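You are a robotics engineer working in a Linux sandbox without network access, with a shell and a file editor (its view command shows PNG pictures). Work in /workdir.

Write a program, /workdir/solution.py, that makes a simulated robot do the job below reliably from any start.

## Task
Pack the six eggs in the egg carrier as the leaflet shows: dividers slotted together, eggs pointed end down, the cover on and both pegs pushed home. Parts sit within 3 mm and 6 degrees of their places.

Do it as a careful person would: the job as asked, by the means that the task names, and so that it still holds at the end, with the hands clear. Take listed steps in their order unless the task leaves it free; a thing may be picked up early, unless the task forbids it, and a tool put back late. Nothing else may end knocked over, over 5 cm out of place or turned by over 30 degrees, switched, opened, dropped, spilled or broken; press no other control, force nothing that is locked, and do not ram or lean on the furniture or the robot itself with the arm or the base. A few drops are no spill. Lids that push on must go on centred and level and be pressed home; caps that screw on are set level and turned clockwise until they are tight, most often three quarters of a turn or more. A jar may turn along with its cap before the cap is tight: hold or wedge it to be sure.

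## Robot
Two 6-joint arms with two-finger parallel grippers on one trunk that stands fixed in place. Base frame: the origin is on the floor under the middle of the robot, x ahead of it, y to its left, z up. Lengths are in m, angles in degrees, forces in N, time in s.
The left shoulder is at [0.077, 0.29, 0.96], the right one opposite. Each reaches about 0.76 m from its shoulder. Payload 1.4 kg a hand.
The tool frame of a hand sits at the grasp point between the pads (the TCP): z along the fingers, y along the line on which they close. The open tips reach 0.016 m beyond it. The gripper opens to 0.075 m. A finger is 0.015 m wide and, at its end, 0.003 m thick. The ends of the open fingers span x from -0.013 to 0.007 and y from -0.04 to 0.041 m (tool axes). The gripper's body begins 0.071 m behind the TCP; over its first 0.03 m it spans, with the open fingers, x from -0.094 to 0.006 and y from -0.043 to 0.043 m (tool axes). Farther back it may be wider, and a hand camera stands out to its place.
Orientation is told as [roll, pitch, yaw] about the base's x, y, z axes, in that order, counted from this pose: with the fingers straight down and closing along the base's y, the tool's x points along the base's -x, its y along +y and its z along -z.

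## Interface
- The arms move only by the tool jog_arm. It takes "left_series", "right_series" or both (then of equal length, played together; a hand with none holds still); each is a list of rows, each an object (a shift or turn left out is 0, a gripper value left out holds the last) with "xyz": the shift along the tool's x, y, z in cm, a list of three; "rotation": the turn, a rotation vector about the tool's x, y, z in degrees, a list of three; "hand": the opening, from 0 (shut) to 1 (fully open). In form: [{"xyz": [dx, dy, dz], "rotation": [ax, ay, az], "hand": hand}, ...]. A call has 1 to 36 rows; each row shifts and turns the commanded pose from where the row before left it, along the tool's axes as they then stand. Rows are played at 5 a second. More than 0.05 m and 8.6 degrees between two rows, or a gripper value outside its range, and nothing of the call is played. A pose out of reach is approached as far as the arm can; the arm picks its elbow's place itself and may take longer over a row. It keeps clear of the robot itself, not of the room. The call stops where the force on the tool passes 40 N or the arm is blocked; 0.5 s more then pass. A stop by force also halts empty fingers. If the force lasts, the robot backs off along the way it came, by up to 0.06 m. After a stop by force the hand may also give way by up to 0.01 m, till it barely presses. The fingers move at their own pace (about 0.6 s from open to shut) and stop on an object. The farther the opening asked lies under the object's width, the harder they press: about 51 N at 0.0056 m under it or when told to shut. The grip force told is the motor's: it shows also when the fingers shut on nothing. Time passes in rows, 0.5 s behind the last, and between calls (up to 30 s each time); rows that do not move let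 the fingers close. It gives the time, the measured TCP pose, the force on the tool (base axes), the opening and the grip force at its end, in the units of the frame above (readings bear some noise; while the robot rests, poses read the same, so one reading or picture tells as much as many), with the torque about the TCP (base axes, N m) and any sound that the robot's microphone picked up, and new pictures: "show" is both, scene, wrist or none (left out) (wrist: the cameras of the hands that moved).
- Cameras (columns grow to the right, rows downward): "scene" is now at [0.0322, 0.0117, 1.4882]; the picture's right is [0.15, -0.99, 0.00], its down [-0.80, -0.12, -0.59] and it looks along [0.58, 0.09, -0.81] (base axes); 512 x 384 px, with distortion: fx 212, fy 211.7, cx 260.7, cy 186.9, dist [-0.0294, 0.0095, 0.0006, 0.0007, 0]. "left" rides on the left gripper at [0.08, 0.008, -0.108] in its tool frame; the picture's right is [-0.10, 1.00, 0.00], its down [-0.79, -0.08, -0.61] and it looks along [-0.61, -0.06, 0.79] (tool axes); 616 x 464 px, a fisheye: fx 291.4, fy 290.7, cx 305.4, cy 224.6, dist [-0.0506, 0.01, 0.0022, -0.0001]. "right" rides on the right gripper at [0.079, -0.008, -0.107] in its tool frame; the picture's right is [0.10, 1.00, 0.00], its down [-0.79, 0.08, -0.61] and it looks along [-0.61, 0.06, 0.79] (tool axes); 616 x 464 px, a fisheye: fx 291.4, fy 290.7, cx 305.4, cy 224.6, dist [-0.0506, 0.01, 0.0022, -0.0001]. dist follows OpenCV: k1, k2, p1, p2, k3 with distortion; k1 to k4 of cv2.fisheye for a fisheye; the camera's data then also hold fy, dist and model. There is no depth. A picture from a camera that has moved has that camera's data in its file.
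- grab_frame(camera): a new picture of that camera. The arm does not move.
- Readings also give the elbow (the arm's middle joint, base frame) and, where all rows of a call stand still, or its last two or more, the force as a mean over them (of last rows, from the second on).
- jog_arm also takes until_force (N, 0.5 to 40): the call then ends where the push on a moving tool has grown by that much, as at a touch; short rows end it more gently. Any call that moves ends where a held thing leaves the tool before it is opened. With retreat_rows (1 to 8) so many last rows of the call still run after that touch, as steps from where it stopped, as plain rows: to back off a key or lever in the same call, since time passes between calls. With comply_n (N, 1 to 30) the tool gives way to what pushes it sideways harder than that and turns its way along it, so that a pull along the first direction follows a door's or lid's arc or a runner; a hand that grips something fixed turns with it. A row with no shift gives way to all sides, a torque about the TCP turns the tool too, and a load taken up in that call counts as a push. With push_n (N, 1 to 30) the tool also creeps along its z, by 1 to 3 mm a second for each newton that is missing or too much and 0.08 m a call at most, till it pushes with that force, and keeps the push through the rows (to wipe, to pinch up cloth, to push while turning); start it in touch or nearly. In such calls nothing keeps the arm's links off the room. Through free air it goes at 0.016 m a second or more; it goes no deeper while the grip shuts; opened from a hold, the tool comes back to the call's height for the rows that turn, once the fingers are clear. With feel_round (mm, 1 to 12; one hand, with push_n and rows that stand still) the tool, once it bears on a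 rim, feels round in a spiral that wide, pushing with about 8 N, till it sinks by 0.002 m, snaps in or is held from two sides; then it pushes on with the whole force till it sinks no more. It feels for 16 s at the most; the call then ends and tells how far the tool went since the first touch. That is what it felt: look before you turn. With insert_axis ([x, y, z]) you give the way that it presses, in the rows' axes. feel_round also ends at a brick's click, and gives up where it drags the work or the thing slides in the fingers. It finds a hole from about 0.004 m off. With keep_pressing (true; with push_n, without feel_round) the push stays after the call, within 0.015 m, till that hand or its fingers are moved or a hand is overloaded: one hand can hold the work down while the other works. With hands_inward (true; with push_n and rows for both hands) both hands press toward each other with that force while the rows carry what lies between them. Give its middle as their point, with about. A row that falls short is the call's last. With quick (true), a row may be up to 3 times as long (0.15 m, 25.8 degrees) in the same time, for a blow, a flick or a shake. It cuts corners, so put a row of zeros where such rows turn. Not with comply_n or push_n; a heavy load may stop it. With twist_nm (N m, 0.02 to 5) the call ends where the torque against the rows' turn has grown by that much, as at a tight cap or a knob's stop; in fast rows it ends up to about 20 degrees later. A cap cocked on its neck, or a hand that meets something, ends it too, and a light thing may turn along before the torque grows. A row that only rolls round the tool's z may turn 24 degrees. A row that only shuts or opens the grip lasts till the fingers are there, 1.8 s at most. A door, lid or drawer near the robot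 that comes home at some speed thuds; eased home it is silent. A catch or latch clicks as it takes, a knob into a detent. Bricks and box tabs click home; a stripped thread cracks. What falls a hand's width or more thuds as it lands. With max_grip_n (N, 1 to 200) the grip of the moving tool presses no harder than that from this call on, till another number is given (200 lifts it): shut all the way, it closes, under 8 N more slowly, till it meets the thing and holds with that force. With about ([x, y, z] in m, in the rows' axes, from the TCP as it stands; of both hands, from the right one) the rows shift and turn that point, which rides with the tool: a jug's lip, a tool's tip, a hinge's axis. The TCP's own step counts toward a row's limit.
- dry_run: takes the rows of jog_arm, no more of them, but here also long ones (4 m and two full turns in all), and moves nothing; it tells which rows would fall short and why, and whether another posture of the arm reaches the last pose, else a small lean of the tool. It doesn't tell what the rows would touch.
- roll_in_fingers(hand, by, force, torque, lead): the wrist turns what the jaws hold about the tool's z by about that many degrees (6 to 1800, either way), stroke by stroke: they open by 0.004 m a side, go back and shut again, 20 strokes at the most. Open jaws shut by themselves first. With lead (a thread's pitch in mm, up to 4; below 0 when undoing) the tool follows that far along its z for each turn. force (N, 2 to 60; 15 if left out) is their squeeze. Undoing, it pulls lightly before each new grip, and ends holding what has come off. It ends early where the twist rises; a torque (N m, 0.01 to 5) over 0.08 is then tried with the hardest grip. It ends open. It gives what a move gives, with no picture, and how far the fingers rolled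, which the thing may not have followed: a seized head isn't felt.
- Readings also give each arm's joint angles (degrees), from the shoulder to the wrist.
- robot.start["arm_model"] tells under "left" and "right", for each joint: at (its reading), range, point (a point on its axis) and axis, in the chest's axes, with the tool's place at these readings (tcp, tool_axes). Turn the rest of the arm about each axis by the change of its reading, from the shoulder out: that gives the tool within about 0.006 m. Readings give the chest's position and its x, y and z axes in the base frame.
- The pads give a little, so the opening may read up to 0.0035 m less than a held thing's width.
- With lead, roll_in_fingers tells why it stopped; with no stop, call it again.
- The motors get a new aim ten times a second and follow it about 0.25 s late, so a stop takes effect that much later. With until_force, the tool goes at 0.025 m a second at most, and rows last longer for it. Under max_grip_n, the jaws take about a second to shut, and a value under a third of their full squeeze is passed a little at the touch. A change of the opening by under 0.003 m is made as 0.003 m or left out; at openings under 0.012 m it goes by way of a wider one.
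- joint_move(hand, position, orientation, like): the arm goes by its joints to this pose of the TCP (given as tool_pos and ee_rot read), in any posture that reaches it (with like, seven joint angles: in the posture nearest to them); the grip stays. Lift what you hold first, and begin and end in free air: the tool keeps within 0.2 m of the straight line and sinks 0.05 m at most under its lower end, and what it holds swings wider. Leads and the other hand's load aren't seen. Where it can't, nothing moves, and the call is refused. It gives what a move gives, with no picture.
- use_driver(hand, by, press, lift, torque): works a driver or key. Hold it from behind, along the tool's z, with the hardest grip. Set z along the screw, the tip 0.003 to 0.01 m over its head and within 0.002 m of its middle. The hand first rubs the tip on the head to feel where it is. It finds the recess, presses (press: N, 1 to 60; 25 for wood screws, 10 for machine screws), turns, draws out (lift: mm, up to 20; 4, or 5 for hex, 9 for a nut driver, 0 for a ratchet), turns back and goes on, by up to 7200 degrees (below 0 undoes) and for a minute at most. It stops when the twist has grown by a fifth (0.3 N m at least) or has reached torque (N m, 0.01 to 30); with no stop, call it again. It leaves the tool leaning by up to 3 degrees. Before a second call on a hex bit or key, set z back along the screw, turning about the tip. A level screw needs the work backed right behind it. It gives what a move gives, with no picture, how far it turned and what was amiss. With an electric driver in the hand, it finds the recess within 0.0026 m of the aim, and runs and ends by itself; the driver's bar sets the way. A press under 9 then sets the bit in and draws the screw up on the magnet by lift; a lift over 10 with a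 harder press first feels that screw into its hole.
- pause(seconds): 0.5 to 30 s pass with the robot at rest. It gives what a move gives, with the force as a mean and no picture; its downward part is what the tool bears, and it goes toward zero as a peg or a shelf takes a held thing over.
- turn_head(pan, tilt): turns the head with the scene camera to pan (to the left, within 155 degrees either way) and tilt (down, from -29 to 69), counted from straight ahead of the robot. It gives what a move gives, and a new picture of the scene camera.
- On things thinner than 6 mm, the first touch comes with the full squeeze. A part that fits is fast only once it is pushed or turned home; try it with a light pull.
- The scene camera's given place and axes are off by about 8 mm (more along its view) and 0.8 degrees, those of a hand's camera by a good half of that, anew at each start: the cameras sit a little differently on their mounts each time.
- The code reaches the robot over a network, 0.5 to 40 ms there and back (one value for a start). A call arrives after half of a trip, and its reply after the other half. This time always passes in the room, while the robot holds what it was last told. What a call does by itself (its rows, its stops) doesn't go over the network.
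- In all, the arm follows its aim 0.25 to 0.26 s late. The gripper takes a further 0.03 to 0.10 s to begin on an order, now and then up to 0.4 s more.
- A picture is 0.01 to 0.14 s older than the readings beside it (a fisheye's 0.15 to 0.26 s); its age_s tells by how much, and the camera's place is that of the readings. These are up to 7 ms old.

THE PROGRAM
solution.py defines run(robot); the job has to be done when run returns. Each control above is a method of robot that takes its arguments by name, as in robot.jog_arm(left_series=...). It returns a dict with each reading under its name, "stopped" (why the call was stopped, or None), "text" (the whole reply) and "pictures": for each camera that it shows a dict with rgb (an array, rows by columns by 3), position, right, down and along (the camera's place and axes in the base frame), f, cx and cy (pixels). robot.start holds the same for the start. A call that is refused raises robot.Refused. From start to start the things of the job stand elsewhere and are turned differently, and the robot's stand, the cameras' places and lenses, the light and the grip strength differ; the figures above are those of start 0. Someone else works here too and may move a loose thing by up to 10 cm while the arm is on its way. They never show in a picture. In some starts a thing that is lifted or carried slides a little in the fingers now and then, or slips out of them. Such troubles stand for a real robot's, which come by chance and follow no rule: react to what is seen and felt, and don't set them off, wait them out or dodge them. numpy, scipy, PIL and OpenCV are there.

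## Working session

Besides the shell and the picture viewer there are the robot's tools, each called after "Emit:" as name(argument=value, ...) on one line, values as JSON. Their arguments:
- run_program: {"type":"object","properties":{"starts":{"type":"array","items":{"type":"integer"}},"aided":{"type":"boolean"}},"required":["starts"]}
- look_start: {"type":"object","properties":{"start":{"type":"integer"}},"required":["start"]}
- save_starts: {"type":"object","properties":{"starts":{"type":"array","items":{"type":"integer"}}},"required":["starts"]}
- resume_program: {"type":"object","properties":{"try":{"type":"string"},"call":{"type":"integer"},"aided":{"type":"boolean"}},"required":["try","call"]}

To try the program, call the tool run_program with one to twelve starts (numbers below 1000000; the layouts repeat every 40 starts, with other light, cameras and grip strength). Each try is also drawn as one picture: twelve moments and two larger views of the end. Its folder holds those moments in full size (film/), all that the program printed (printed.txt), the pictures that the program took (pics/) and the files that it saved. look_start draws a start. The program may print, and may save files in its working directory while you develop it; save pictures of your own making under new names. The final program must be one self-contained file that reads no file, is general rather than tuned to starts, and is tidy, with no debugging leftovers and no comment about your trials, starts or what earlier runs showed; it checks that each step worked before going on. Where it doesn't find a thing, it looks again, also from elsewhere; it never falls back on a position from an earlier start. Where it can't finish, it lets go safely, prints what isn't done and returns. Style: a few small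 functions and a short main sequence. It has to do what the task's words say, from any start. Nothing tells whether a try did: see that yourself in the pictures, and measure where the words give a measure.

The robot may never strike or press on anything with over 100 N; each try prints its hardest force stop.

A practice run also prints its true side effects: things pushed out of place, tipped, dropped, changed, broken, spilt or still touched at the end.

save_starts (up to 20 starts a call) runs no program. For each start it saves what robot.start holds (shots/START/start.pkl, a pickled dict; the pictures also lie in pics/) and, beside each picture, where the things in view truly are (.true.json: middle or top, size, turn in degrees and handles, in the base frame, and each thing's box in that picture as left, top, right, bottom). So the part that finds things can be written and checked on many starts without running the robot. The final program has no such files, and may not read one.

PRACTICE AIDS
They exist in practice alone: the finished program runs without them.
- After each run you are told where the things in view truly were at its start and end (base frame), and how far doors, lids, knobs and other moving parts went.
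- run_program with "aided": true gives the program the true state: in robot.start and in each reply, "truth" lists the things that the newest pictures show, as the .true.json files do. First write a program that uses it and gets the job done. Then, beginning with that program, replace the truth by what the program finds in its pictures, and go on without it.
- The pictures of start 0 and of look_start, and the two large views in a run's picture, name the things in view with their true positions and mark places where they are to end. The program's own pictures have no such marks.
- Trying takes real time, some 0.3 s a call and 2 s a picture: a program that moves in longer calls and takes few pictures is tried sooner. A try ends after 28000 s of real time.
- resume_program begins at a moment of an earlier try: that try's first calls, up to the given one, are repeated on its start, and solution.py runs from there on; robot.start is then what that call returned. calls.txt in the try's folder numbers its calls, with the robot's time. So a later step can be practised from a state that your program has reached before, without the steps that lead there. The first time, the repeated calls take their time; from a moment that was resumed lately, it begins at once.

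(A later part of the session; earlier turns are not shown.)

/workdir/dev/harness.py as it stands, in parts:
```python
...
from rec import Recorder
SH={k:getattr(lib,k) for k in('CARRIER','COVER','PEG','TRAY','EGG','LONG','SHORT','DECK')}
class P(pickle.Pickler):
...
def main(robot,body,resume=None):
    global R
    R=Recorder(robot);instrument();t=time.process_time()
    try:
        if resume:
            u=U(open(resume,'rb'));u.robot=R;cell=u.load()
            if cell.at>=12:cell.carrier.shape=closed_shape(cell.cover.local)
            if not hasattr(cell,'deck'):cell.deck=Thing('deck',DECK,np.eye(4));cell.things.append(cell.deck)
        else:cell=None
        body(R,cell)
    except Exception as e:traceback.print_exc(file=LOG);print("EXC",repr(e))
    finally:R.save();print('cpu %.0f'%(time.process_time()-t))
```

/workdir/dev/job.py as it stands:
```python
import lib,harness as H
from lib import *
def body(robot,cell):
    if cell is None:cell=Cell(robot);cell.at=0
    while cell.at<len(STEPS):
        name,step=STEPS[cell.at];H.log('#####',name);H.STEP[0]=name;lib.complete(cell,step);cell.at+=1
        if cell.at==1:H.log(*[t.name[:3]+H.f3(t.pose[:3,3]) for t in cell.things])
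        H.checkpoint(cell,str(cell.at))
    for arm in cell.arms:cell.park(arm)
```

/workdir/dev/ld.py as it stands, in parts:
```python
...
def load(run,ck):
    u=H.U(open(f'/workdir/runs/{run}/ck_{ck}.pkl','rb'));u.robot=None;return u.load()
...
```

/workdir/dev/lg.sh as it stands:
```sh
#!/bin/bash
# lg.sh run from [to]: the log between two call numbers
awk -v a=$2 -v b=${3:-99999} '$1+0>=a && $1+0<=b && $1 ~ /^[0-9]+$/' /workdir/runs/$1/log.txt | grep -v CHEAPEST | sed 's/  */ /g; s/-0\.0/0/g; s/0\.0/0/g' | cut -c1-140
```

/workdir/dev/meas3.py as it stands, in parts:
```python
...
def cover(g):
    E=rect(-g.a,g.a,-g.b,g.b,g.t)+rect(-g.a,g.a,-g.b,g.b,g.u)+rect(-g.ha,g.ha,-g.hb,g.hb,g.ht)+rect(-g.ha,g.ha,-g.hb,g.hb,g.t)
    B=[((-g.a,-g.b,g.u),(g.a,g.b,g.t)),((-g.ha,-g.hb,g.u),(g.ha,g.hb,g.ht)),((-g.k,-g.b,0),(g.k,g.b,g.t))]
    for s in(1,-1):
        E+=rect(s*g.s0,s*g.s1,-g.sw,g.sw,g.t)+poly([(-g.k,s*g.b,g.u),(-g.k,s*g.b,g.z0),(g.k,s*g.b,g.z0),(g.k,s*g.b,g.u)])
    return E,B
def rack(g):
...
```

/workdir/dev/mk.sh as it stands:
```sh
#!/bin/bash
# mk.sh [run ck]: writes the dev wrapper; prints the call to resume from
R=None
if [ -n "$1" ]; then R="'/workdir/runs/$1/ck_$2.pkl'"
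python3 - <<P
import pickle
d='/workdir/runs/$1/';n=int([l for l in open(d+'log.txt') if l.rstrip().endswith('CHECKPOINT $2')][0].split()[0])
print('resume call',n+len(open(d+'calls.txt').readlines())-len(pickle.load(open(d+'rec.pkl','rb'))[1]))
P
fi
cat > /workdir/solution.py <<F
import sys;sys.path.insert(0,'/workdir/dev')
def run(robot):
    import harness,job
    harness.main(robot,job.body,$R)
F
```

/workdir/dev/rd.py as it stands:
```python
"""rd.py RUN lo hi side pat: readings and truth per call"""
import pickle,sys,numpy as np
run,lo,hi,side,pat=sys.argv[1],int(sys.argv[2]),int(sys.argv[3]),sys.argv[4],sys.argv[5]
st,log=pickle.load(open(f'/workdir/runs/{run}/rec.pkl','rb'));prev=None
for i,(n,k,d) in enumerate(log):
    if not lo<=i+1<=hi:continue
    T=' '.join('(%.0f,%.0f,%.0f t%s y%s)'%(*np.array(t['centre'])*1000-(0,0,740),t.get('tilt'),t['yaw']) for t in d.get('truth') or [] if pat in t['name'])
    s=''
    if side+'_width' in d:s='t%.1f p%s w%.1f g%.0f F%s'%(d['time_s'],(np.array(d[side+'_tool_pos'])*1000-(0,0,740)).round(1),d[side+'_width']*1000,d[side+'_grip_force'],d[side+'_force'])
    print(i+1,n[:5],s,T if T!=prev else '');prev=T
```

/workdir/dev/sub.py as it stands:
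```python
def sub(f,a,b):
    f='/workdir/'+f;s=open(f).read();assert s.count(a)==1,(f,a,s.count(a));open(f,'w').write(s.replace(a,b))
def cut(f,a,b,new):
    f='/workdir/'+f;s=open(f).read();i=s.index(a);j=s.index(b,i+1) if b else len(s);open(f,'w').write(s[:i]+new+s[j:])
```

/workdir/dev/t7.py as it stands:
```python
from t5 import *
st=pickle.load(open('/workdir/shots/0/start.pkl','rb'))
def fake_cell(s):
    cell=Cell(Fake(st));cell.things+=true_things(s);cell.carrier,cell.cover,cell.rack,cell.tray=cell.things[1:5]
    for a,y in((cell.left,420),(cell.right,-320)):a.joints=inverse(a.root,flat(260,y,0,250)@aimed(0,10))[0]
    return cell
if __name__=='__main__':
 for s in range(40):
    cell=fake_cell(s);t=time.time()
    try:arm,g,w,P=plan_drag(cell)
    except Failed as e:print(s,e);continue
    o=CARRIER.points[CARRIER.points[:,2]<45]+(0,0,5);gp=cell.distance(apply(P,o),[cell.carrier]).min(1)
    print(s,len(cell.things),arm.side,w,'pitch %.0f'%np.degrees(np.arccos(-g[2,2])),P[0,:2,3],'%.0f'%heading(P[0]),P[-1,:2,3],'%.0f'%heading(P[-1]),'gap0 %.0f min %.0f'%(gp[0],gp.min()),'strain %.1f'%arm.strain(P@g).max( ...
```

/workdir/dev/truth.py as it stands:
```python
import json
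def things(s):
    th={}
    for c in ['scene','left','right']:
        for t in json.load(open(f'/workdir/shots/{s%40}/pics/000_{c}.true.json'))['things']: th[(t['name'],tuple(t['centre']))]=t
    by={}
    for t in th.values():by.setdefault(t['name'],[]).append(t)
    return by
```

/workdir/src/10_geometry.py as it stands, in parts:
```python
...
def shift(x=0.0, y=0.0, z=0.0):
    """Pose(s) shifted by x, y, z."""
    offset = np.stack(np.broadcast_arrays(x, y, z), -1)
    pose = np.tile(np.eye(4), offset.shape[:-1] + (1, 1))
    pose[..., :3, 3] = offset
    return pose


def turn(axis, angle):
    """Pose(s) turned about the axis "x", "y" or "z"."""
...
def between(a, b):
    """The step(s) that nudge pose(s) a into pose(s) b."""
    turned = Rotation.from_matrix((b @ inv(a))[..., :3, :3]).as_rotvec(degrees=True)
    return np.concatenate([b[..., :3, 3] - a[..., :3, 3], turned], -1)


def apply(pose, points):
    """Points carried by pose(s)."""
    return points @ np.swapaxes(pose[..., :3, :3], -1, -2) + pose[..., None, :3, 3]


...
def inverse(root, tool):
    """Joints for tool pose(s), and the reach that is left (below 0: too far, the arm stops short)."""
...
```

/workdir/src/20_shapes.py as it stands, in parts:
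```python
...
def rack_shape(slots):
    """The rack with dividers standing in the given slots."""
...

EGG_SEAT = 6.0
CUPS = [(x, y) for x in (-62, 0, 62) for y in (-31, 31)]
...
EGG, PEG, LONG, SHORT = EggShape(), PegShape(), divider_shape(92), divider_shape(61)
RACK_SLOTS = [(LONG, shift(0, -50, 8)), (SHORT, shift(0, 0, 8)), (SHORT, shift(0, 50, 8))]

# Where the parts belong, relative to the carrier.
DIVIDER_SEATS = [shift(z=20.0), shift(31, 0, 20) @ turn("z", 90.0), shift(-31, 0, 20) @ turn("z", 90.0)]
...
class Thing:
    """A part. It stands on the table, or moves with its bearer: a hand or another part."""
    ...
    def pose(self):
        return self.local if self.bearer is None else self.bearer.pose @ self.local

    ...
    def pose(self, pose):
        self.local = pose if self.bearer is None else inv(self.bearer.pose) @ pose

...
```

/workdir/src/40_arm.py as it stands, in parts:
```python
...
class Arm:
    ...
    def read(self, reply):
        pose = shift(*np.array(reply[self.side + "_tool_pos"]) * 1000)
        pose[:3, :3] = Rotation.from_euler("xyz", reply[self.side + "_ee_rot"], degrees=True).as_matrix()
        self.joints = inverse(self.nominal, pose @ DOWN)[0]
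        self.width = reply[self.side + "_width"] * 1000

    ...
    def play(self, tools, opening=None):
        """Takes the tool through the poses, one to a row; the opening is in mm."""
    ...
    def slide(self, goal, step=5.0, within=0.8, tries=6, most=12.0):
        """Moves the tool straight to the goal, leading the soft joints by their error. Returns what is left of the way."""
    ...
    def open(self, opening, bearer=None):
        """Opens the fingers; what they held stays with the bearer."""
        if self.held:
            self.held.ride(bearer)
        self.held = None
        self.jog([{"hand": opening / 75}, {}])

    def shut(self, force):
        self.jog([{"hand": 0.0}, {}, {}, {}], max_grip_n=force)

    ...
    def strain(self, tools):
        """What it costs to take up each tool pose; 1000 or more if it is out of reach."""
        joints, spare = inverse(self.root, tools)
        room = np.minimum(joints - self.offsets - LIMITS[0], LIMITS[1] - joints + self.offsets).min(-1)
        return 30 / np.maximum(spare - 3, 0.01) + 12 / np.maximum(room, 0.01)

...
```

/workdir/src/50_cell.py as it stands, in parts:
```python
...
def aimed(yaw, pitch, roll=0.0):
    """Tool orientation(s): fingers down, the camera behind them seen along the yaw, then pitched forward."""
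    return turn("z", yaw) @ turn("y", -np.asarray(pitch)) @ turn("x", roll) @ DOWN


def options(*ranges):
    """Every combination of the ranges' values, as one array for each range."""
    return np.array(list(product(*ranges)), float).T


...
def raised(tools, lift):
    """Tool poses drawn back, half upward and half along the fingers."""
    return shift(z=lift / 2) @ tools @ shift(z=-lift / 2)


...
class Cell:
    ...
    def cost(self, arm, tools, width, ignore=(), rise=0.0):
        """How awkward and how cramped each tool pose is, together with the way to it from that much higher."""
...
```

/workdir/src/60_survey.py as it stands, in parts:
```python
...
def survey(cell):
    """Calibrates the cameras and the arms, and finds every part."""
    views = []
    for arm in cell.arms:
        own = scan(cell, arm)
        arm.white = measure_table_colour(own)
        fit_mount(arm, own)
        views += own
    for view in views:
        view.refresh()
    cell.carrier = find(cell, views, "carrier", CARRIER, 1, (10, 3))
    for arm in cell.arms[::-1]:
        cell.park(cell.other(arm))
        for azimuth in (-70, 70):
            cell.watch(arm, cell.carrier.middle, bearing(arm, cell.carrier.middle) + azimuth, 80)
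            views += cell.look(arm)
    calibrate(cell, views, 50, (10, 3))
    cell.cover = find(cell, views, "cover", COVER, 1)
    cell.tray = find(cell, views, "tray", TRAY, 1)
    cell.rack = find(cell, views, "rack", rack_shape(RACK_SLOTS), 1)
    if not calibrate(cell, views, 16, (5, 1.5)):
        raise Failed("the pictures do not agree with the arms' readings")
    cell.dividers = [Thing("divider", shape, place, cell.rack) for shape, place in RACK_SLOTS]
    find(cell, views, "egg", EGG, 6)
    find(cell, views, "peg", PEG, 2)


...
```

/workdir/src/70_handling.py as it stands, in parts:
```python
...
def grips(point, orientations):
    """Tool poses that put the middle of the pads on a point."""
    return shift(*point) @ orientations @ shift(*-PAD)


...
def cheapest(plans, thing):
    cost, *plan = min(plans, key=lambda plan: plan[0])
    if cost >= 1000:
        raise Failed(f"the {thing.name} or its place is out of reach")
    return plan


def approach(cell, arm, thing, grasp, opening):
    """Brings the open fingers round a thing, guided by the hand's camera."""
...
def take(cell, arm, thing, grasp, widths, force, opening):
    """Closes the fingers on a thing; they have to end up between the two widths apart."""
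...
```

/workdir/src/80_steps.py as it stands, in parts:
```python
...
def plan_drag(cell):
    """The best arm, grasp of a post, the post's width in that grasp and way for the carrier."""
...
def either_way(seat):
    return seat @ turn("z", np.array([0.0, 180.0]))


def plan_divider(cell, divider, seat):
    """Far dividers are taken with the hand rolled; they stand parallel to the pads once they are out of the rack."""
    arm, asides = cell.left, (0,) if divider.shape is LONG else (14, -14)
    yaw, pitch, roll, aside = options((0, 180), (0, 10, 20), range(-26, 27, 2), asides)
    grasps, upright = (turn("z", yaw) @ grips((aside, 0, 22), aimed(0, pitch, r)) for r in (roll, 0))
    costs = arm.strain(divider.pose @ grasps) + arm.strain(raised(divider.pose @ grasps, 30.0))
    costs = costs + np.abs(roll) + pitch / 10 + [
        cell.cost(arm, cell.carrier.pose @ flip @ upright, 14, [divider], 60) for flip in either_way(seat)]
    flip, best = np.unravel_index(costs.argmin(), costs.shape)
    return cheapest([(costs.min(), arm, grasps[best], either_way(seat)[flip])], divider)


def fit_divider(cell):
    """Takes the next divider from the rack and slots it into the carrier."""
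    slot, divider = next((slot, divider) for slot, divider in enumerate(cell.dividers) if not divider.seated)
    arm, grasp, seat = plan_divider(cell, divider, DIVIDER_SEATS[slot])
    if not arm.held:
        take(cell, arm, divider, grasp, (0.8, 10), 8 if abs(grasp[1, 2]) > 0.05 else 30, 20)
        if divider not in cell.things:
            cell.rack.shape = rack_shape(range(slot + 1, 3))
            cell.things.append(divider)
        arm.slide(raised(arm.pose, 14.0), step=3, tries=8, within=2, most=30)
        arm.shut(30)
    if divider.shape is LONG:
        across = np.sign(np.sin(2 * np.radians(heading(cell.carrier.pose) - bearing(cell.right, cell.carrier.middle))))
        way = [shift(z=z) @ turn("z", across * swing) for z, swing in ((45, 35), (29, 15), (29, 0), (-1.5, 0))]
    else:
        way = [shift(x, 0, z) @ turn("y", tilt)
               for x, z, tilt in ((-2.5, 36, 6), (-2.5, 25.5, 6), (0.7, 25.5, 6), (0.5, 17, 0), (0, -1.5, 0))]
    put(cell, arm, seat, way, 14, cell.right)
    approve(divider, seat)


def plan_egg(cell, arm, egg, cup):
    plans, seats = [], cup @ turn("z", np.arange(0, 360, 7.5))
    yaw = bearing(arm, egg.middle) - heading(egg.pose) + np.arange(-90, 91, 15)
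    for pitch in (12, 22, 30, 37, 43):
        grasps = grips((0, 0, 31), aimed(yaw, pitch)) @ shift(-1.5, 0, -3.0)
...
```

```bash
cd /workdir; cat > dev/a3.py <<'E'
from t7 import *
for s in range(40):
    cell=fake_cell(s);C=cell.carrier;C.pose=plan_drag(cell)[3][-1];r=[]
    D=[Thing('divider',a,b,cell.rack) for a,b in RACK_SLOTS]
    for d,seat in zip(D,DIVIDER_SEATS):
        arm,g,se=plan_divider(cell,d,seat);r.append('r%d p%d a%d y%d'%(*np.degrees(np.arcsin(g[[1,0],2])).round(),(g@shift(*PAD))[0,3],np.sign((d.pose@g)[1,0])))
    print(s,cell.rack.pose[:2,3].round(),'cov',cell.cover.pose[:2,3].round(),'car',C.pose[:2,3].round(),*r,sep='  ')
E
python3 dev/a3.py
```

```text
0  [610. 390.]  cov  [416. 412.]  car  [400.  40.]  r0 p-10 a0 y-1  r10 p0 a14 y1  r20 p-19 a14 y-1
1  [560. 490.]  cov  [389. 484.]  car  [350. 140.]  r0 p-10 a0 y-1  r2 p-20 a14 y-1  r12 p-20 a14 y-1
2  [510. 440.]  cov  [319. 429.]  car  [330.  90.]  r0 p-10 a0 y-1  r0 p0 a14 y-1  r0 p0 a14 y1
3  [510. 290.]  cov  [315. 404.]  car  [330.   0.]  r0 p10 a0 y1  r0 p0 a-14 y1  r0 p0 a14 y-1
4  [610. 440.]  cov  [411. 432.]  car  [400.  90.]  r0 p-20 a0 y-1  r10 p0 a14 y1  r22 p0 a14 y1
5  [610. 340.]  cov  [443. 294.]  car  [400.   0.]  r0 p-10 a0 y-1  r10 p-10 a14 y-1  r20 p0 a-14 y1
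6  [610. 390.]  cov  [437. 427.]  car  [400.  40.]  r0 p-10 a0 y-1  r10 p0 a-14 y1  r20 p0 a14 y1
7  [560. 390.]  cov  [387. 463.]  car  [350.  40.]  r0 p-10 a0 y-1  r0 p0 a14 y1  r10 p0 a14 y1
8  [510. 390.]  cov  [337. 331.]  car  [330.  40.]  r0 p-10 a0 y-1  r0 p0 a14 y-1  r0 p0 a14 y1
9  [560. 340.]  cov  [372. 383.]  car  [350.   0.]  r0 p-10 a0 y-1  r0 p0 a-14 y1  r8 p0 a-14 y1
10  [560. 340.]  cov  [367. 352.]  car  [350.   0.]  r0 p-10 a0 y-1  r0 p0 a-14 y1  r8 p0 a-14 y1
11  [610. 440.]  cov  [408. 390.]  car  [400.  90.]  r0 p-20 a0 y-1  r10 p0 a14 y1  r22 p0 a14 y1
12  [560. 440.]  cov  [381. 451.]  car  [350.  90.]  r0 p-10 a0 y-1  r0 p0 a14 y1  r10 p0 a14 y1
13  [610. 440.]  cov  [407. 443.]  car  [400.  90.]  r0 p-20 a0 y-1  r10 p0 a14 y1  r22 p0 a14 y1
14  [460. 440.]  cov  [289. 506.]  car  [330.  90.]  r0 p-10 a0 y-1  r0 p0 a14 y-1  r0 p0 a14 y-1
15  [510. 290.]  cov  [346. 381.]  car  [330.   0.]  r0 p10 a0 y1  r0 p0 a-14 y1  r0 p0 a14 y-1
16  [510. 490.]  cov  [328. 497.]  car  [330. 140.]  r0 p-10 a0 y-1  r0 p-10 a14 y-1  r2 p-20 a14 y-1
17  [510. 290.]  cov  [322. 315.]  car  [330.   0.]  r0 p10 a0 y1  r0 p0 a-14 y1  r0 p0 a14 y-1
18  [510. 440.]  cov  [336. 414.]  car  [330. 115.]  r0 p-10 a0 y-1  r0 p0 a14 y-1  r0 p0 a14 y1
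19  [460. 490.]  cov  [269. 472.]  car  [330. 140.]  r0 p-10 a0 y-1  r0 p0 a14 y-1  r0 p-10 a14 y-1
20  [610. 340.]  cov  [408. 288.]  car  [400.   0.]  r0 p-10 a0 y-1  r10 p-10 a14 y-1  r20 p0 a-14 y1
21  [610. 340.]  cov  [451. 295.]  car  [400.   0.]  r0 p-10 a0 y-1  r10 p-10 a14 y-1  r20 p0 a-14 y1
22  [460. 440.]  cov  [293. 431.]  car  [330.  90.]  r0 p-10 a0 y-1  r0 p0 a14 y-1  r0 p0 a14 y-1
23  [560. 340.]  cov  [373. 322.]  car  [350.   0.]  r0 p-10 a0 y-1  r0 p0 a-14 y1  r8 p0 a-14 y1
24  [610. 390.]  cov  [435. 419.]  car  [400.  40.]  r0 p-10 a0 y-1  r10 p0 a-14 y1  r20 p0 a14 y1
25  [510. 340.]  cov  [327. 312.]  car  [330.   0.]  r0 p-10 a0 y-1  r0 p0 a14 y-1  r0 p0 a-14 y1
26  [510. 440.]  cov  [309. 505.]  car  [330.  90.]  r0 p-10 a0 y-1  r0 p0 a14 y-1  r0 p0 a14 y1
27  [460. 340.]  cov  [288. 300.]  car  [330.   0.]  r0 p-10 a0 y-1  r0 p0 a14 y-1  r0 p0 a14 y-1
28  [560. 340.]  cov  [385. 371.]  car  [350.   0.]  r0 p-10 a0 y-1  r0 p0 a-14 y1  r8 p0 a-14 y1
29  [610. 440.]  cov  [419. 474.]  car  [400.  90.]  r0 p-20 a0 y-1  r10 p0 a14 y1  r22 p0 a14 y1
30  [560. 390.]  cov  [368. 329.]  car  [350.  40.]  r0 p-10 a0 y-1  r0 p0 a14 y1  r10 p0 a14 y1
31  [510. 440.]  cov  [345. 452.]  car  [330. 115.]  r0 p-10 a0 y-1  r0 p0 a14 y-1  r0 p0 a14 y1
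32  [460. 340.]  cov  [260. 344.]  car  [330.   0.]  r0 p-10 a0 y-1  r0 p0 a14 y-1  r0 p0 a14 y-1
33  [510. 440.]  cov  [319. 481.]  car  [330.  90.]  r0 p-10 a0 y-1  r0 p0 a14 y-1  r0 p0 a14 y1
34  [560. 290.]  cov  [374. 283.]  car  [350.   0.]  r0 p10 a0 y1  r0 p0 a14 y-1  r8 p0 a14 y-1
35  [510. 390.]  cov  [330. 490.]  car  [330.  40.]  r0 p-10 a0 y-1  r0 p0 a14 y-1  r0 p0 a14 y1
36  [610. 340.]  cov  [406. 319.]  car  [400.   0.]  r0 p-10 a0 y-1  r8 p0 a-14 y1  r20 p-9 a14 y-1
37  [610. 440.]  cov  [426. 483.]  car  [400.  90.]  r0 p-20 a0 y-1  r10 p0 a14 y1  r22 p0 a14 y1
38  [510. 490.]  cov  [325. 528.]  car  [330. 140.]  r0 p-10 a0 y-1  r0 p-10 a14 y-1  r2 p-20 a14 y-1
39  [510. 440.]  cov  [338. 476.]  car  [330.  90.]  r0 p-10 a0 y-1  r0 p0 a14 y-1  r0 p0 a14 y1
```

```bash
cd /workdir; cat > /tmp/e.py <<'E'
import sys;sys.path.insert(0,'/workdir/dev')
from sub import *
sub('src/20_shapes.py','shift(0, 50, 8))]\n','shift(0, 50, 8))]\nRACK, FULL_RACK = rack_shape([]), rack_shape(RACK_SLOTS)\n')
sub('src/60_survey.py','rack_shape(RACK_SLOTS)','FULL_RACK')
sub('src/60_survey.py','''    cell.dividers = [Thing("divider", shape, place, cell.rack) for shape, place in RACK_SLOTS]
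''','''    cell.rack.shape = RACK
    cell.dividers = [Thing("divider", shape, place, cell.rack) for shape, place in RACK_SLOTS]
    cell.things += cell.dividers
''')
cut('src/80_steps.py','def plan_divider','    if divider.shape is LONG:\n        across','''def plan_divider(cell, divider, seat):
    """The grasp in the rack, the divider's pose in the hand once it is out, and its seat.

    Far dividers are only reached with the hand rolled, which makes them lean in their slot as far as that allows.
    """
    arm, asides = cell.left, (0,) if divider.shape is LONG else (14, -14)
    yaw, pitch, roll, aside = options((0, 180), (0, 10, 20), range(-26, 27, 2), asides)
    lean = np.clip(roll, -SLOT_PLAY, SLOT_PLAY)
    leaning = turn("z", yaw) @ turn("x", lean) @ grips((aside, 0, 22), aimed(0, pitch, roll - lean))
    upright = turn("z", yaw) @ grips((aside, 0, 22), aimed(0, pitch))
    costs = arm.strain(divider.pose @ leaning) + arm.strain(raised(divider.pose @ leaning, 30.0))
    costs = costs + np.abs(roll) + pitch / 10 + [
        cell.cost(arm, cell.carrier.pose @ flip @ upright, 14, [divider], 60) for flip in either_way(seat)]
    flip, best = np.unravel_index(costs.argmin(), costs.shape)
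    return cheapest([(costs.min(), leaning[best], inv(upright[best]), either_way(seat)[flip])], divider)


MODE = 'slide', 15
def draw_divider(cell, arm, divider, grasp, in_hand):
    """Takes a divider out of the rack. One that the rolled hand wedges in its slot is slid out lengthwise."""
    roll = np.degrees(np.arcsin(abs(grasp[1, 2])))
    take(cell, arm, divider, grasp, (0.8, 5.8), MODE[1] if roll > 3 else 30, 20 + roll / 3)
    divider.local = in_hand
    if roll > SLOT_PLAY and MODE[0] == 'slide':
        slot = cell.rack.pose[:3, 0] * np.sign(cell.rack.pose[:3, 0] @ (arm.root - divider.middle))
        arm.play([shift(*slot * far) @ arm.pose for far in range(6, 130, 6)])
    arm.play([raised(arm.pose, lift) for lift in range(4, 45, 4)])
    arm.shut(40)


def fit_divider(cell):
    """Takes the next divider from the rack and slots it into the carrier."""
    slot, divider = next((slot, divider) for slot, divider in enumerate(cell.dividers) if not divider.seated)
    arm, (grasp, in_hand, seat) = cell.left, plan_divider(cell, divider, DIVIDER_SEATS[slot])
    if not arm.held:
        draw_divider(cell, arm, divider, grasp, in_hand)
''')
sub('src/20_shapes.py','EGG_SEAT = 6.0','EGG_SEAT, SLOT_PLAY = 6.0, 11.0')
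sub('dev/harness.py',"'SHORT','DECK')","'SHORT','DECK','RACK')")
sub('dev/harness.py',"            if not hasattr(cell,'deck')","            cell.rack.shape=RACK;cell.things+=[d for d in cell.dividers if d not in cell.things and cell.at<12]\n            if not hasattr(cell,'deck')")
sub('dev/job.py','while cell.at<len(STEPS):','while cell.at<min(len(STEPS),UPTO):')
sub('dev/job.py','def body(','UPTO=5\ndef body(')
E
python3 /tmp/e.py; dev/mk.sh 019_start4 4
```

```text
resume call 349
```

Emit:
resume_program(try="019_start4", call=349, aided=true)

```text
start 4: the program ran to its end; ended at 461 s after 109 calls; force stops 0; side effects: none; picture: runs/020_start4/film.png
truly, at the start (base frame, m): egg carrier middle [0.553, 0.156, 0.791], turned -52.0 degrees; long divider middle [0.56, 0.44, 0.76], turned -90.0 degrees; short divider middle [0.61, 0.44, 0.76], turned -90.0 degrees; short divider middle [0.66, 0.44, 0.76], turned -90.0 degrees; brown egg middle [0.397, -0.075, 0.774], turned -90.0 degrees; brown egg middle [0.472, -0.075, 0.774], turned -90.0 degrees; brown egg middle [0.397, -0.15, 0.774], turned -90.0 degrees; brown egg middle [0.472, -0.15, 0.774], turned -90.0 degrees; brown egg middle [0.397, -0.225, 0.774], turned -90.0 degrees; brown egg middle [0.472, -0.225, 0.774], turned -90.0 degrees; carrier cover middle [0.411, 0.432, 0.768], turned 85.0 degrees; locking peg middle [0.653, -0.041, 0.75], turned -86.0 degrees; locking peg middle [0.614, -0.177, 0.75], turned -70.0 degrees
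truly, at the end (base frame, m): egg carrier middle [0.399, 0.085, 0.791], turned -89.0 degrees; long divider middle [0.399, 0.085, 0.772], turned 90.0 degrees; short divider middle [0.4, 0.054, 0.772], turned 1.0 degrees; short divider middle [0.399, 0.116, 0.772], turned 0.0 degrees; brown egg middle [0.397, -0.075, 0.774], turned -90.0 degrees; brown egg middle [0.472, -0.075, 0.774], turned -90.0 degrees; brown egg middle [0.397, -0.15, 0.774], turned -90.0 degrees; brown egg middle [0.472, -0.15, 0.774], turned -90.0 degrees; brown egg middle [0.397, -0.225, 0.774], turned -90.0 degrees; brown egg middle [0.472, -0.225, 0.774], turned -90.0 degrees; carrier cover middle [0.411, 0.432, 0.768], turned 85.0 degrees; locking peg middle [0.653, -0.041, 0.75], turned -86.0 degrees; locking peg middle [0.614, -0.177, 0.75], turned -70.0 degrees
cpu 6
```

```bash
cd /workdir; dev/lg.sh 020_start4 0 60; python3 dev/rd.py 020_start4 14 36 left short
```

```text
 0 ##### divider 3 of 3
 0 TAKE divider
 1 travel r [260 -320 990] q [ -4. -14. 115. 71. 1. 4.]
 2 travel l [644.5 430.7 827.5] q [ 9. 64. 46. 50. -3. -99.]
 4 see l rack 0.86 moved [-1.0 2.5 1.2 0 0.9 0.3]
 11 slide l 7 calls way [4.8 4.0 -31.3] err [0.1 -1.2 -0.4 0.2 0 -0.1] lead [1.4 0.9 -2.1]
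 13 see l rack 0.81 moved [0.2 -0.5 0.1 0.3 0.4 0]
 24 slide l 11 calls way [3.9 -0.5 -21.9] err [0.4 0.7 1.8 0.1 -0.1 -0.1] lead [1.3 -1.6 3.4]
 26 see l rack 0.85 moved [0.2 -2.2 0.1 0.2 0.1 -0.2]
 29 slide l 3 calls way [-0.2 -3.3 -1.8] err [-0.4 0.1 0.3 -0.1 0 0] lead [1.9 -2.8 3.4]
 31 see l rack 0.83 moved [0.1 -0.6 0.1 0.2 0 0]
 32 shut l 2.9
 35 shut l 1.3
 35 PUT
 36 travel l [409.8 116.1 842.7] q [-24. 49. 69. 70. -3. 24.]
 37 travel r [340 11.6 903.9] q [ 43. 8. 126. -1. 17. 15.]
 40 see l carrier 0.88 moved [0 -0.3 -0.4 0.1 0 0]
 40 see r divider 0.89 moved [-15.9 0 4.7 -0.1 20 0]
 40 => divider [-32.2 -17.1 78.6] ypr [89.9 25.7 -0.9] grip [28.2 -0.1 27.1] F [0.1 0.1 1.1]
 52 slide l 12 calls way [4.6 -1.7 -13.7] err [-0.1 0.5 -0.1 0.1 -0.1 0.2] lead [0.8 -0.7 2.5]
 55 see l carrier 0.96 moved [2.7 0 -0.7 0 -0.3 0.1]
 55 => divider [-31.0 -5.4 56.7] ypr [90.2 6.3 0] grip [28.4 -0.2 27.0] F [0.5 0.8 -1.0]
 58 slide l 3 calls way [2.7 -0.1 -11.1] err [0 0.5 0.1 -0.1 0.1 0.3] lead [-0.5 1.1 -1.7]
14 jog_a t372.8 p[652.9 430.2  51.9] w26.9 g0 F[-8.0, -1.2, -0.3] (399,54,32 t0 y0.0) (660,440,20 t0 y-90.0)
15 jog_a t373.5 p[653.2 430.4  48.7] w26.9 g0 F[-8.1, -1.9, 1.1] 
16 jog_a t374.4 p[652.8 428.   43.6] w26.9 g0 F[8.0, 1.4, -0.6] 
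17 jog_a t375.1 p[654.  431.1  36.4] w26.9 g0 F[-4.1, -0.9, -0.8] 
18 jog_a t375.9 p[656.3 430.1  35.1] w26.9 g0 F[3.9, 0.3, 0.9] 
19 jog_a t376.6 p[654.2 429.6  30.5] w26.9 g0 F[1.3, 0.2, 0.3] 
20 jog_a t377.3 p[655.2 429.6  33.2] w26.9 g0 F[-2.4, 0.0, -0.2] 
21 jog_a t378.1 p[655.7 429.2  33.7] w26.9 g0 F[12.0, 2.2, -2.1] 
22 jog_a t378.8 p[654.8 429.3  32.3] w26.9 g0 F[-1.4, 0.1, 0.3] 
23 jog_a t379.5 p[653.1 429.7  30.5] w26.9 g0 F[-4.9, 0.5, -0.8] 
24 jog_a t380.2 p[655.4 430.   36. ] w26.9 g0 F[-0.8, -0.2, -0.3] 
25 pause t381.3 p[655.4 430.   36. ] w26.9 g0 F[-0.6, -0.6, 0.0] 
26 grab_  
27 jog_a t382.1 p[655.1 428.2  35.5] w26.9 g0 F[1.6, 0.3, 0.2] 
28 jog_a t382.9 p[654.3 427.1  33. ] w26.9 g0 F[2.4, 0.6, -0.1] 
29 jog_a t383.6 p[654.8 426.9  34.5] w26.9 g0 F[2.5, 0.6, -0.4] 
30 pause t384.6 p[654.8 426.9  34.2] w26.9 g0 F[-0.3, -0.5, -0.2] 
31 grab_  
32 jog_a t387.3 p[655.2 425.8  37.4] w2.9 g13 F[1.1, 0.8, 1.0] (399,54,32 t0 y0.0) (659,440,20 t10 y-90.0)
33 jog_a t392.5 p[658.8 301.2  42.2] w1.7 g18 F[-2.5, 0.1, 0.3] (399,54,32 t0 y0.0) (662,328,31 t29 y-82.0)
34 jog_a t395.3 p[651.7 300.9  82.3] w1.7 g17 F[3.9, 0.8, -1.3] (399,54,32 t0 y0.0) (655,327,70 t29 y-82.0)
35 jog_a t396.6 p[651.2 300.5  82.9] w1.3 g53 F[2.9, 0.5, -0.1] (399,54,32 t0 y0.0) (655,326,71 t29 y-82.0)
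36 jog_a t402.6 p[410.8 118.  103.3] w1.3 g53 F[-6.6, 3.3, -0.9] (399,54,32 t0 y0.0) (386,117,90 t26 y1.0)
```

```bash
cd /workdir; cat > dev/job_div.py <<'E'
import lib,harness as H,json
from lib import *
def body(robot,cell):
    Q=json.load(open('/workdir/dev/queue.json'));mode,force,z,roll,aside=Q.pop(0);json.dump(Q,open('/workdir/dev/queue.json','w'))
    d=cell.dividers[2];arm=cell.left;g0,_,_=plan_divider(cell,d,DIVIDER_SEATS[2])
    yaw=0 if g0[0,0]<0 else 180;sg=1
    g=min((turn('z',yaw)@turn('x',s*11.)@grips((aside,0,z),aimed(0,0,s*(roll-11.))) for s in(1,-1)),key=lambda g:arm.strain(d.pose@g))
    print(mode,force,z,roll,aside,'strain',arm.strain(d.pose@g),inverse(arm.root,d.pose@g)[1])
    take(cell,arm,d,g,(.5,8),force,27);print('w %.1f'%arm.width,(inv(d.pose@g)@arm.pose)[:3,3])
    def T(s):
        r=robot.grab_frame(camera='left');t=max((t for t in r['truth'] if 'short' in t['name']),key=lambda t:t['centre'][0]);p=robot.pause(seconds=.5)
        print(s,np.array(t['centre'])*1000-np.array(p['left_tool_pos'])*1000,'t',t['tilt'],'y',t['yaw'],'z %.0f'%(t['centre'][2]*1000-740),'w %.1f'%(p['left_width']*1000),p['left_force'])
    T('shut')
    if mode=='slide':
        slot=cell.rack.pose[:3,0]*np.sign(cell.rack.pose[:3,0]@(arm.root-d.middle));arm.play([shift(*slot*far)@arm.pose for far in range(6,160,6)]);T('slid')
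    p=arm.pose;up=shift(*(p[:3,2]*-.5+(0,0,.5)))
    arm.play([raised(p,lift) for lift in range(3,70,3)]);T('up')
E
cat > solution.py <<'E'
import sys;sys.path.insert(0,'/workdir/dev')
def run(robot):
    import harness,job_div
    harness.main(robot,job_div.body,'/workdir/runs/019_start4/ck_4.pkl')
E
echo '[["lift",50,22,20,14],["lift",15,25,20,14],["lift",15,22,20,0],["lift",50,22,20,0]]' > dev/queue.json
```

```text
(no output)
```

Emit:
resume_program(try="019_start4", call=349, aided=true)

```text
start 4: the program ran to its end; ended at 393 s after 36 calls; force stops 0; side effects: market short is still touched; picture: runs/021_start4/film.png
truly, at the start (base frame, m): egg carrier middle [0.553, 0.156, 0.791], turned -52.0 degrees; long divider middle [0.56, 0.44, 0.76], turned -90.0 degrees; short divider middle [0.61, 0.44, 0.76], turned -90.0 degrees; short divider middle [0.66, 0.44, 0.76], turned -90.0 degrees; brown egg middle [0.397, -0.075, 0.774], turned -90.0 degrees; brown egg middle [0.472, -0.075, 0.774], turned -90.0 degrees; brown egg middle [0.397, -0.15, 0.774], turned -90.0 degrees; brown egg middle [0.472, -0.15, 0.774], turned -90.0 degrees; brown egg middle [0.397, -0.225, 0.774], turned -90.0 degrees; brown egg middle [0.472, -0.225, 0.774], turned -90.0 degrees; carrier cover middle [0.411, 0.432, 0.768], turned 85.0 degrees; locking peg middle [0.653, -0.041, 0.75], turned -86.0 degrees; locking peg middle [0.614, -0.177, 0.75], turned -70.0 degrees
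truly, at the end (base frame, m): egg carrier middle [0.399, 0.084, 0.791], turned -90.0 degrees; long divider middle [0.399, 0.085, 0.772], turned 90.0 degrees; short divider middle [0.399, 0.054, 0.772], turned 0.0 degrees; short divider middle [0.657, 0.44, 0.762], turned -90.0 degrees; brown egg middle [0.397, -0.075, 0.774], turned -90.0 degrees; brown egg middle [0.472, -0.075, 0.774], turned -90.0 degrees; brown egg middle [0.397, -0.15, 0.774], turned -90.0 degrees; brown egg middle [0.472, -0.15, 0.774], turned -90.0 degrees; brown egg middle [0.397, -0.225, 0.774], turned -90.0 degrees; brown egg middle [0.472, -0.225, 0.774], turned -90.0 degrees; carrier cover middle [0.411, 0.432, 0.768], turned 85.0 degrees; locking peg middle [0.653, -0.041, 0.75], turned -86.0 degrees; locking peg middle [0.614, -0.177, 0.75], turned -70.0 degrees; stoneware crock middle [0.9, 0.66, 0.8], turned -99.0 degrees; leaflet middle [0.85, 0.144, 0.873], turned -86.0 degrees
lift 50 22 20 14 strain 2.9409027767523126 16.941646863877963
w 2.7 [ 0.05  2.73 -0.35]
shut [  3.5  13.7 -15.4] t 10 y -90.0 z 20 w 2.7 [-0.2, 0.2, 1.2]
up [  5.8  14.2 -19.2] t 15 y -90.0 z 21 w 2.1 [12.6, 2.4, -15.1]
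cpu 2
```

Emit:
resume_program(try="019_start4", call=349, aided=true)

```text
start 4: the program ran to its end; ended at 396 s after 38 calls; force stops 0; side effects: none; picture: runs/022_start4/film.png
truly, at the start (base frame, m): egg carrier middle [0.553, 0.156, 0.791], turned -52.0 degrees; long divider middle [0.56, 0.44, 0.76], turned -90.0 degrees; short divider middle [0.61, 0.44, 0.76], turned -90.0 degrees; short divider middle [0.66, 0.44, 0.76], turned -90.0 degrees; brown egg middle [0.397, -0.075, 0.774], turned -90.0 degrees; brown egg middle [0.472, -0.075, 0.774], turned -90.0 degrees; brown egg middle [0.397, -0.15, 0.774], turned -90.0 degrees; brown egg middle [0.472, -0.15, 0.774], turned -90.0 degrees; brown egg middle [0.397, -0.225, 0.774], turned -90.0 degrees; brown egg middle [0.472, -0.225, 0.774], turned -90.0 degrees; carrier cover middle [0.411, 0.432, 0.768], turned 85.0 degrees; locking peg middle [0.653, -0.041, 0.75], turned -86.0 degrees; locking peg middle [0.614, -0.177, 0.75], turned -70.0 degrees
truly, at the end (base frame, m): egg carrier middle [0.399, 0.084, 0.791], turned -90.0 degrees; long divider middle [0.399, 0.085, 0.772], turned 90.0 degrees; short divider middle [0.399, 0.054, 0.772], turned 0.0 degrees; short divider middle [0.661, 0.442, 0.76], turned -90.0 degrees; brown egg middle [0.397, -0.075, 0.774], turned -90.0 degrees; brown egg middle [0.472, -0.075, 0.774], turned -90.0 degrees; brown egg middle [0.397, -0.15, 0.774], turned -90.0 degrees; brown egg middle [0.472, -0.15, 0.774], turned -90.0 degrees; brown egg middle [0.397, -0.225, 0.774], turned -90.0 degrees; brown egg middle [0.472, -0.225, 0.774], turned -90.0 degrees; carrier cover middle [0.411, 0.432, 0.768], turned 85.0 degrees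; locking peg middle [0.653, -0.041, 0.75], turned -86.0 degrees; locking peg middle [0.614, -0.177, 0.75], turned -70.0 degrees; stoneware crock middle [0.9, 0.66, 0.8], turned -99.0 degrees; leaflet middle [0.85, 0.144, 0.873], turned -86.0 degrees
lift 15 25 20 14 strain 2.8818536529023753 17.338483184714505
w 2.7 [-0.18  2.73 -0.63]
shut [  4.1  14.2 -18.3] t 10 y -90.0 z 20 w 2.7 [2.0, 0.4, 0.9]
EXC Failed('the left arm was stopped: stopped in row 22 (left hand): the held thing left the tool; the commanded pose is now the measured one')
cpu 2
```

Emit:
resume_program(try="019_start4", call=349, aided=true)

```text
start 4: the program ran to its end; ended at 395 s after 38 calls; force stops 0; side effects: market short is still touched; picture: runs/023_start4/film.png
truly, at the start (base frame, m): egg carrier middle [0.553, 0.156, 0.791], turned -52.0 degrees; long divider middle [0.56, 0.44, 0.76], turned -90.0 degrees; short divider middle [0.61, 0.44, 0.76], turned -90.0 degrees; short divider middle [0.66, 0.44, 0.76], turned -90.0 degrees; brown egg middle [0.397, -0.075, 0.774], turned -90.0 degrees; brown egg middle [0.472, -0.075, 0.774], turned -90.0 degrees; brown egg middle [0.397, -0.15, 0.774], turned -90.0 degrees; brown egg middle [0.472, -0.15, 0.774], turned -90.0 degrees; brown egg middle [0.397, -0.225, 0.774], turned -90.0 degrees; brown egg middle [0.472, -0.225, 0.774], turned -90.0 degrees; carrier cover middle [0.411, 0.432, 0.768], turned 85.0 degrees; locking peg middle [0.653, -0.041, 0.75], turned -86.0 degrees; locking peg middle [0.614, -0.177, 0.75], turned -70.0 degrees
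truly, at the end (base frame, m): egg carrier middle [0.399, 0.084, 0.791], turned -90.0 degrees; long divider middle [0.399, 0.085, 0.772], turned 90.0 degrees; short divider middle [0.399, 0.054, 0.772], turned 0.0 degrees; short divider middle [0.651, 0.424, 0.787], turned -77.0 degrees; brown egg middle [0.397, -0.075, 0.774], turned -90.0 degrees; brown egg middle [0.472, -0.075, 0.774], turned -90.0 degrees; brown egg middle [0.397, -0.15, 0.774], turned -90.0 degrees; brown egg middle [0.472, -0.15, 0.774], turned -90.0 degrees; brown egg middle [0.397, -0.225, 0.774], turned -90.0 degrees; brown egg middle [0.472, -0.225, 0.774], turned -90.0 degrees; carrier cover middle [0.411, 0.432, 0.768], turned 85.0 degrees; locking peg middle [0.653, -0.041, 0.75], turned -86.0 degrees; locking peg middle [0.614, -0.177, 0.75], turned -70.0 degrees; leaflet middle [0.85, 0.144, 0.873], turned -86.0 degrees; stoneware crock middle [0.9, 0.66, 0.8], turned -99.0 degrees
lift 15 22 20 0 strain 3.4895551953375934 14.43536350049834
w 3.4 [0.51 2.74 0.1 ]
shut [  3.3  -0.8 -14.9] t 10 y -90.0 z 20 w 3.4 [-2.2, -0.5, 0.2]
up [  7.3   2.6 -26.3] t 42 y -78.0 z 47 w 1.7 [0.1, -1.9, -4.6]
cpu 2
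```

```bash
cd /workdir; cat > dev/job_div.py <<'E'
import lib,harness as H,json
from lib import *
def body(robot,cell):
    Q=json.load(open('/workdir/dev/queue.json'));mode,force,z,roll,aside,push=Q.pop(0);json.dump(Q,open('/workdir/dev/queue.json','w'))
    d=cell.dividers[2];arm=cell.left;g0,_,_=plan_divider(cell,d,DIVIDER_SEATS[2])
    yaw=0 if g0[0,0]<0 else 180
    g=min((turn('z',yaw)@grips((aside,0,z),aimed(0,0,s*roll)) for s in(1,-1)),key=lambda g:arm.strain(d.pose@g))
    print(mode,force,z,roll,aside,push)
    approach(cell,arm,d,g,22);goal=d.pose@g
    arm.jog([{'hand':0.0,'xyz':(goal[:3,:3].T@(push/30,0,0)).tolist()}]*3+[{},{}],max_grip_n=force);arm.command=shift(push)@arm.command;arm.lead[0]+=push
    def T(s):
        r=robot.grab_frame(camera='left');t=max((t for t in r['truth'] if 'short' in t['name']),key=lambda t:t['centre'][0]);p=robot.pause(seconds=.5)
        print(s,np.array(t['centre'])*1000-np.array(p['left_tool_pos'])*1000,'t',t['tilt'],'y',t['yaw'],'z %.0f'%(t['centre'][2]*1000-740),'w %.1f g %.0f'%(p['left_width']*1000,p['left_grip_force']),between(goal,arm.pose)[:3].round(1),arm.lead[:3].round())
    T('shut');arm.slide(goal,most=30,within=1.5);T('servo')
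    if mode=='slide':
        slot=cell.rack.pose[:3,0]*np.sign(cell.rack.pose[:3,0]@(arm.root-d.middle));arm.play([shift(*slot*far)@goal for far in range(6,140,6)]);T('slid');goal=shift(*slot*140)@goal
    arm.play([shift(z=lift)@goal for lift in range(3,60,3)]);T('up')
E
echo '[["lift",10,22,20,14,6],["slide",10,22,20,14,6]]' > dev/queue.json
```

```text
(no output)
```

Emit:
resume_program(try="019_start4", call=349, aided=true)

```text
start 4: the program ran to its end; ended at 405 s after 52 calls; force stops 0; side effects: none; picture: runs/024_start4/film.png
truly, at the start (base frame, m): egg carrier middle [0.553, 0.156, 0.791], turned -52.0 degrees; long divider middle [0.56, 0.44, 0.76], turned -90.0 degrees; short divider middle [0.61, 0.44, 0.76], turned -90.0 degrees; short divider middle [0.66, 0.44, 0.76], turned -90.0 degrees; brown egg middle [0.397, -0.075, 0.774], turned -90.0 degrees; brown egg middle [0.472, -0.075, 0.774], turned -90.0 degrees; brown egg middle [0.397, -0.15, 0.774], turned -90.0 degrees; brown egg middle [0.472, -0.15, 0.774], turned -90.0 degrees; brown egg middle [0.397, -0.225, 0.774], turned -90.0 degrees; brown egg middle [0.472, -0.225, 0.774], turned -90.0 degrees; carrier cover middle [0.411, 0.432, 0.768], turned 85.0 degrees; locking peg middle [0.653, -0.041, 0.75], turned -86.0 degrees; locking peg middle [0.614, -0.177, 0.75], turned -70.0 degrees
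truly, at the end (base frame, m): egg carrier middle [0.399, 0.084, 0.791], turned -90.0 degrees; long divider middle [0.399, 0.085, 0.772], turned 90.0 degrees; short divider middle [0.399, 0.054, 0.772], turned 0.0 degrees; short divider middle [0.672, 0.438, 0.755], turned -90.0 degrees; brown egg middle [0.397, -0.075, 0.774], turned -90.0 degrees; brown egg middle [0.472, -0.075, 0.774], turned -90.0 degrees; brown egg middle [0.397, -0.15, 0.774], turned -90.0 degrees; brown egg middle [0.472, -0.15, 0.774], turned -90.0 degrees; brown egg middle [0.397, -0.225, 0.774], turned -90.0 degrees; brown egg middle [0.472, -0.225, 0.774], turned -90.0 degrees; carrier cover middle [0.411, 0.432, 0.768], turned 85.0 degrees; locking peg middle [0.653, -0.041, 0.75], turned -86.0 degrees; locking peg middle [0.614, -0.177, 0.75], turned -70.0 degrees; stoneware crock middle [0.9, 0.66, 0.8], turned -99.0 degrees; leaflet middle [0.85, 0.144, 0.873], turned -86.0 degrees
lift 10 22 20 14 6
shut [  3.4  12.8 -19.5] t 10 y -90.0 z 20 w 2.3 g 11 [-4.5  0.1  4.5] [ 8. -1.  3.]
servo [  1.8  12.3 -17.7] t 1 y -90.0 z 20 w 3.8 g 12 [-0.2  0.8  2.7] [ 21.  -5. -14.]
EXC Failed('the left arm was stopped: stopped in row 19 (left hand): the held thing left the tool; the commanded pose is now the measured one')
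cpu 2
```

Emit:
resume_program(try="019_start4", call=349, aided=true)

```text
start 4: the program ran to its end; ended at 404 s after 47 calls; force stops 0; side effects: market short is still touched; picture: runs/025_start4/film.png
truly, at the start (base frame, m): egg carrier middle [0.553, 0.156, 0.791], turned -52.0 degrees; long divider middle [0.56, 0.44, 0.76], turned -90.0 degrees; short divider middle [0.61, 0.44, 0.76], turned -90.0 degrees; short divider middle [0.66, 0.44, 0.76], turned -90.0 degrees; brown egg middle [0.397, -0.075, 0.774], turned -90.0 degrees; brown egg middle [0.472, -0.075, 0.774], turned -90.0 degrees; brown egg middle [0.397, -0.15, 0.774], turned -90.0 degrees; brown egg middle [0.472, -0.15, 0.774], turned -90.0 degrees; brown egg middle [0.397, -0.225, 0.774], turned -90.0 degrees; brown egg middle [0.472, -0.225, 0.774], turned -90.0 degrees; carrier cover middle [0.411, 0.432, 0.768], turned 85.0 degrees; locking peg middle [0.653, -0.041, 0.75], turned -86.0 degrees; locking peg middle [0.614, -0.177, 0.75], turned -70.0 degrees
truly, at the end (base frame, m): egg carrier middle [0.399, 0.084, 0.791], turned -90.0 degrees; long divider middle [0.399, 0.085, 0.772], turned 90.0 degrees; short divider middle [0.399, 0.054, 0.772], turned 0.0 degrees; short divider middle [0.683, 0.344, 0.816], turned -87.0 degrees; brown egg middle [0.397, -0.075, 0.774], turned -90.0 degrees; brown egg middle [0.472, -0.075, 0.774], turned -90.0 degrees; brown egg middle [0.397, -0.15, 0.774], turned -90.0 degrees; brown egg middle [0.472, -0.15, 0.774], turned -90.0 degrees; brown egg middle [0.397, -0.225, 0.774], turned -90.0 degrees; brown egg middle [0.472, -0.225, 0.774], turned -90.0 degrees; carrier cover middle [0.411, 0.432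, 0.768], turned 85.0 degrees; locking peg middle [0.653, -0.041, 0.75], turned -86.0 degrees; locking peg middle [0.614, -0.177, 0.75], turned -70.0 degrees; leaflet middle [0.85, 0.144, 0.873], turned -86.0 degrees; stoneware crock middle [0.9, 0.66, 0.8], turned -99.0 degrees
slide 10 22 20 14 6
shut [  2.1  13.8 -16.6] t 11 y -90.0 z 20 w 2.7 g 13 [-3.6 -0.3  1.2] [ 6. -2.  2.]
servo [  2.9  13.  -15.8] t 10 y -90.0 z 20 w 2.9 g 13 [-3.6  1.9  0.5] [21. -3. -5.]
slid [ 2.9 57.1 -3.6] t 26 y -88.0 z 25 w 2.1 g 8 [  19.1 -142.7   -6.2] [21. -3. -5.]
up [ 3.5 58.2 -5. ] t 27 y -87.0 z 76 w 1.9 g 8 [21.  -1.6 48.6] [21. -3. -5.]
cpu 2
```

```bash
cd /workdir; cat > dev/job_div.py <<'E'
import lib,harness as H,json
from lib import *
def body(robot,cell):
    Q=json.load(open('/workdir/dev/queue.json'));force,z,pitch,psi,aside=Q.pop(0);json.dump(Q,open('/workdir/dev/queue.json','w'))
    d=cell.dividers[2];arm=cell.left
    yaw,roll,sg=options((0,180),np.arange(-30,30.1,.5),(1,-1))
    G=turn('z',yaw)@turn('x',7*np.sign(roll))@shift(aside,0,z)@turn('z',sg*psi)@aimed(0,pitch,roll-7*np.sign(roll))@shift(*-PAD)
    T=d.pose@G;c=arm.strain(T)+np.abs(roll)+1000*((T[:,0,0]+0)>np.sin(np.radians(pitch))*np.sin(np.radians(np.abs(roll))));i=c.argmin();g=G[i]
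    print(force,z,pitch,psi,aside,'roll',roll[i],'strain %.1f'%arm.strain(T[i]),T[i][:3,:3].T.round(2).tolist(),'gap %.0f'%cell.gap(arm,T[[i]],30,[d])[0])
    approach(cell,arm,d,g,30);goal=d.pose@g
    def T(s):
        r=robot.grab_frame(camera='left');t=max((t for t in r['truth'] if 'short' in t['name']),key=lambda t:t['centre'][0]);p=robot.pause(seconds=.5);arm.read(p)
        print(s,apply(inv(arm.pose),np.array([t['centre']])*1000)[0].round(1),'t',t['tilt'],'y',t['yaw'],'z %.0f'%(t['centre'][2]*1000-740),'w %.1f g %.0f'%(p['left_width']*1000,p['left_grip_force']),between(goal,arm.pose)[:3].round(1),arm.lead[:3].round())
    T('open');arm.shut(force);T('shut');goal=arm.pose
    arm.play([shift(z=lift)@goal for lift in range(3,50,3)]);T('up')
E
echo '[[15,22,0,18,14],[15,22,25,18,14]]' > dev/queue.json
```

```text
(no output)
```

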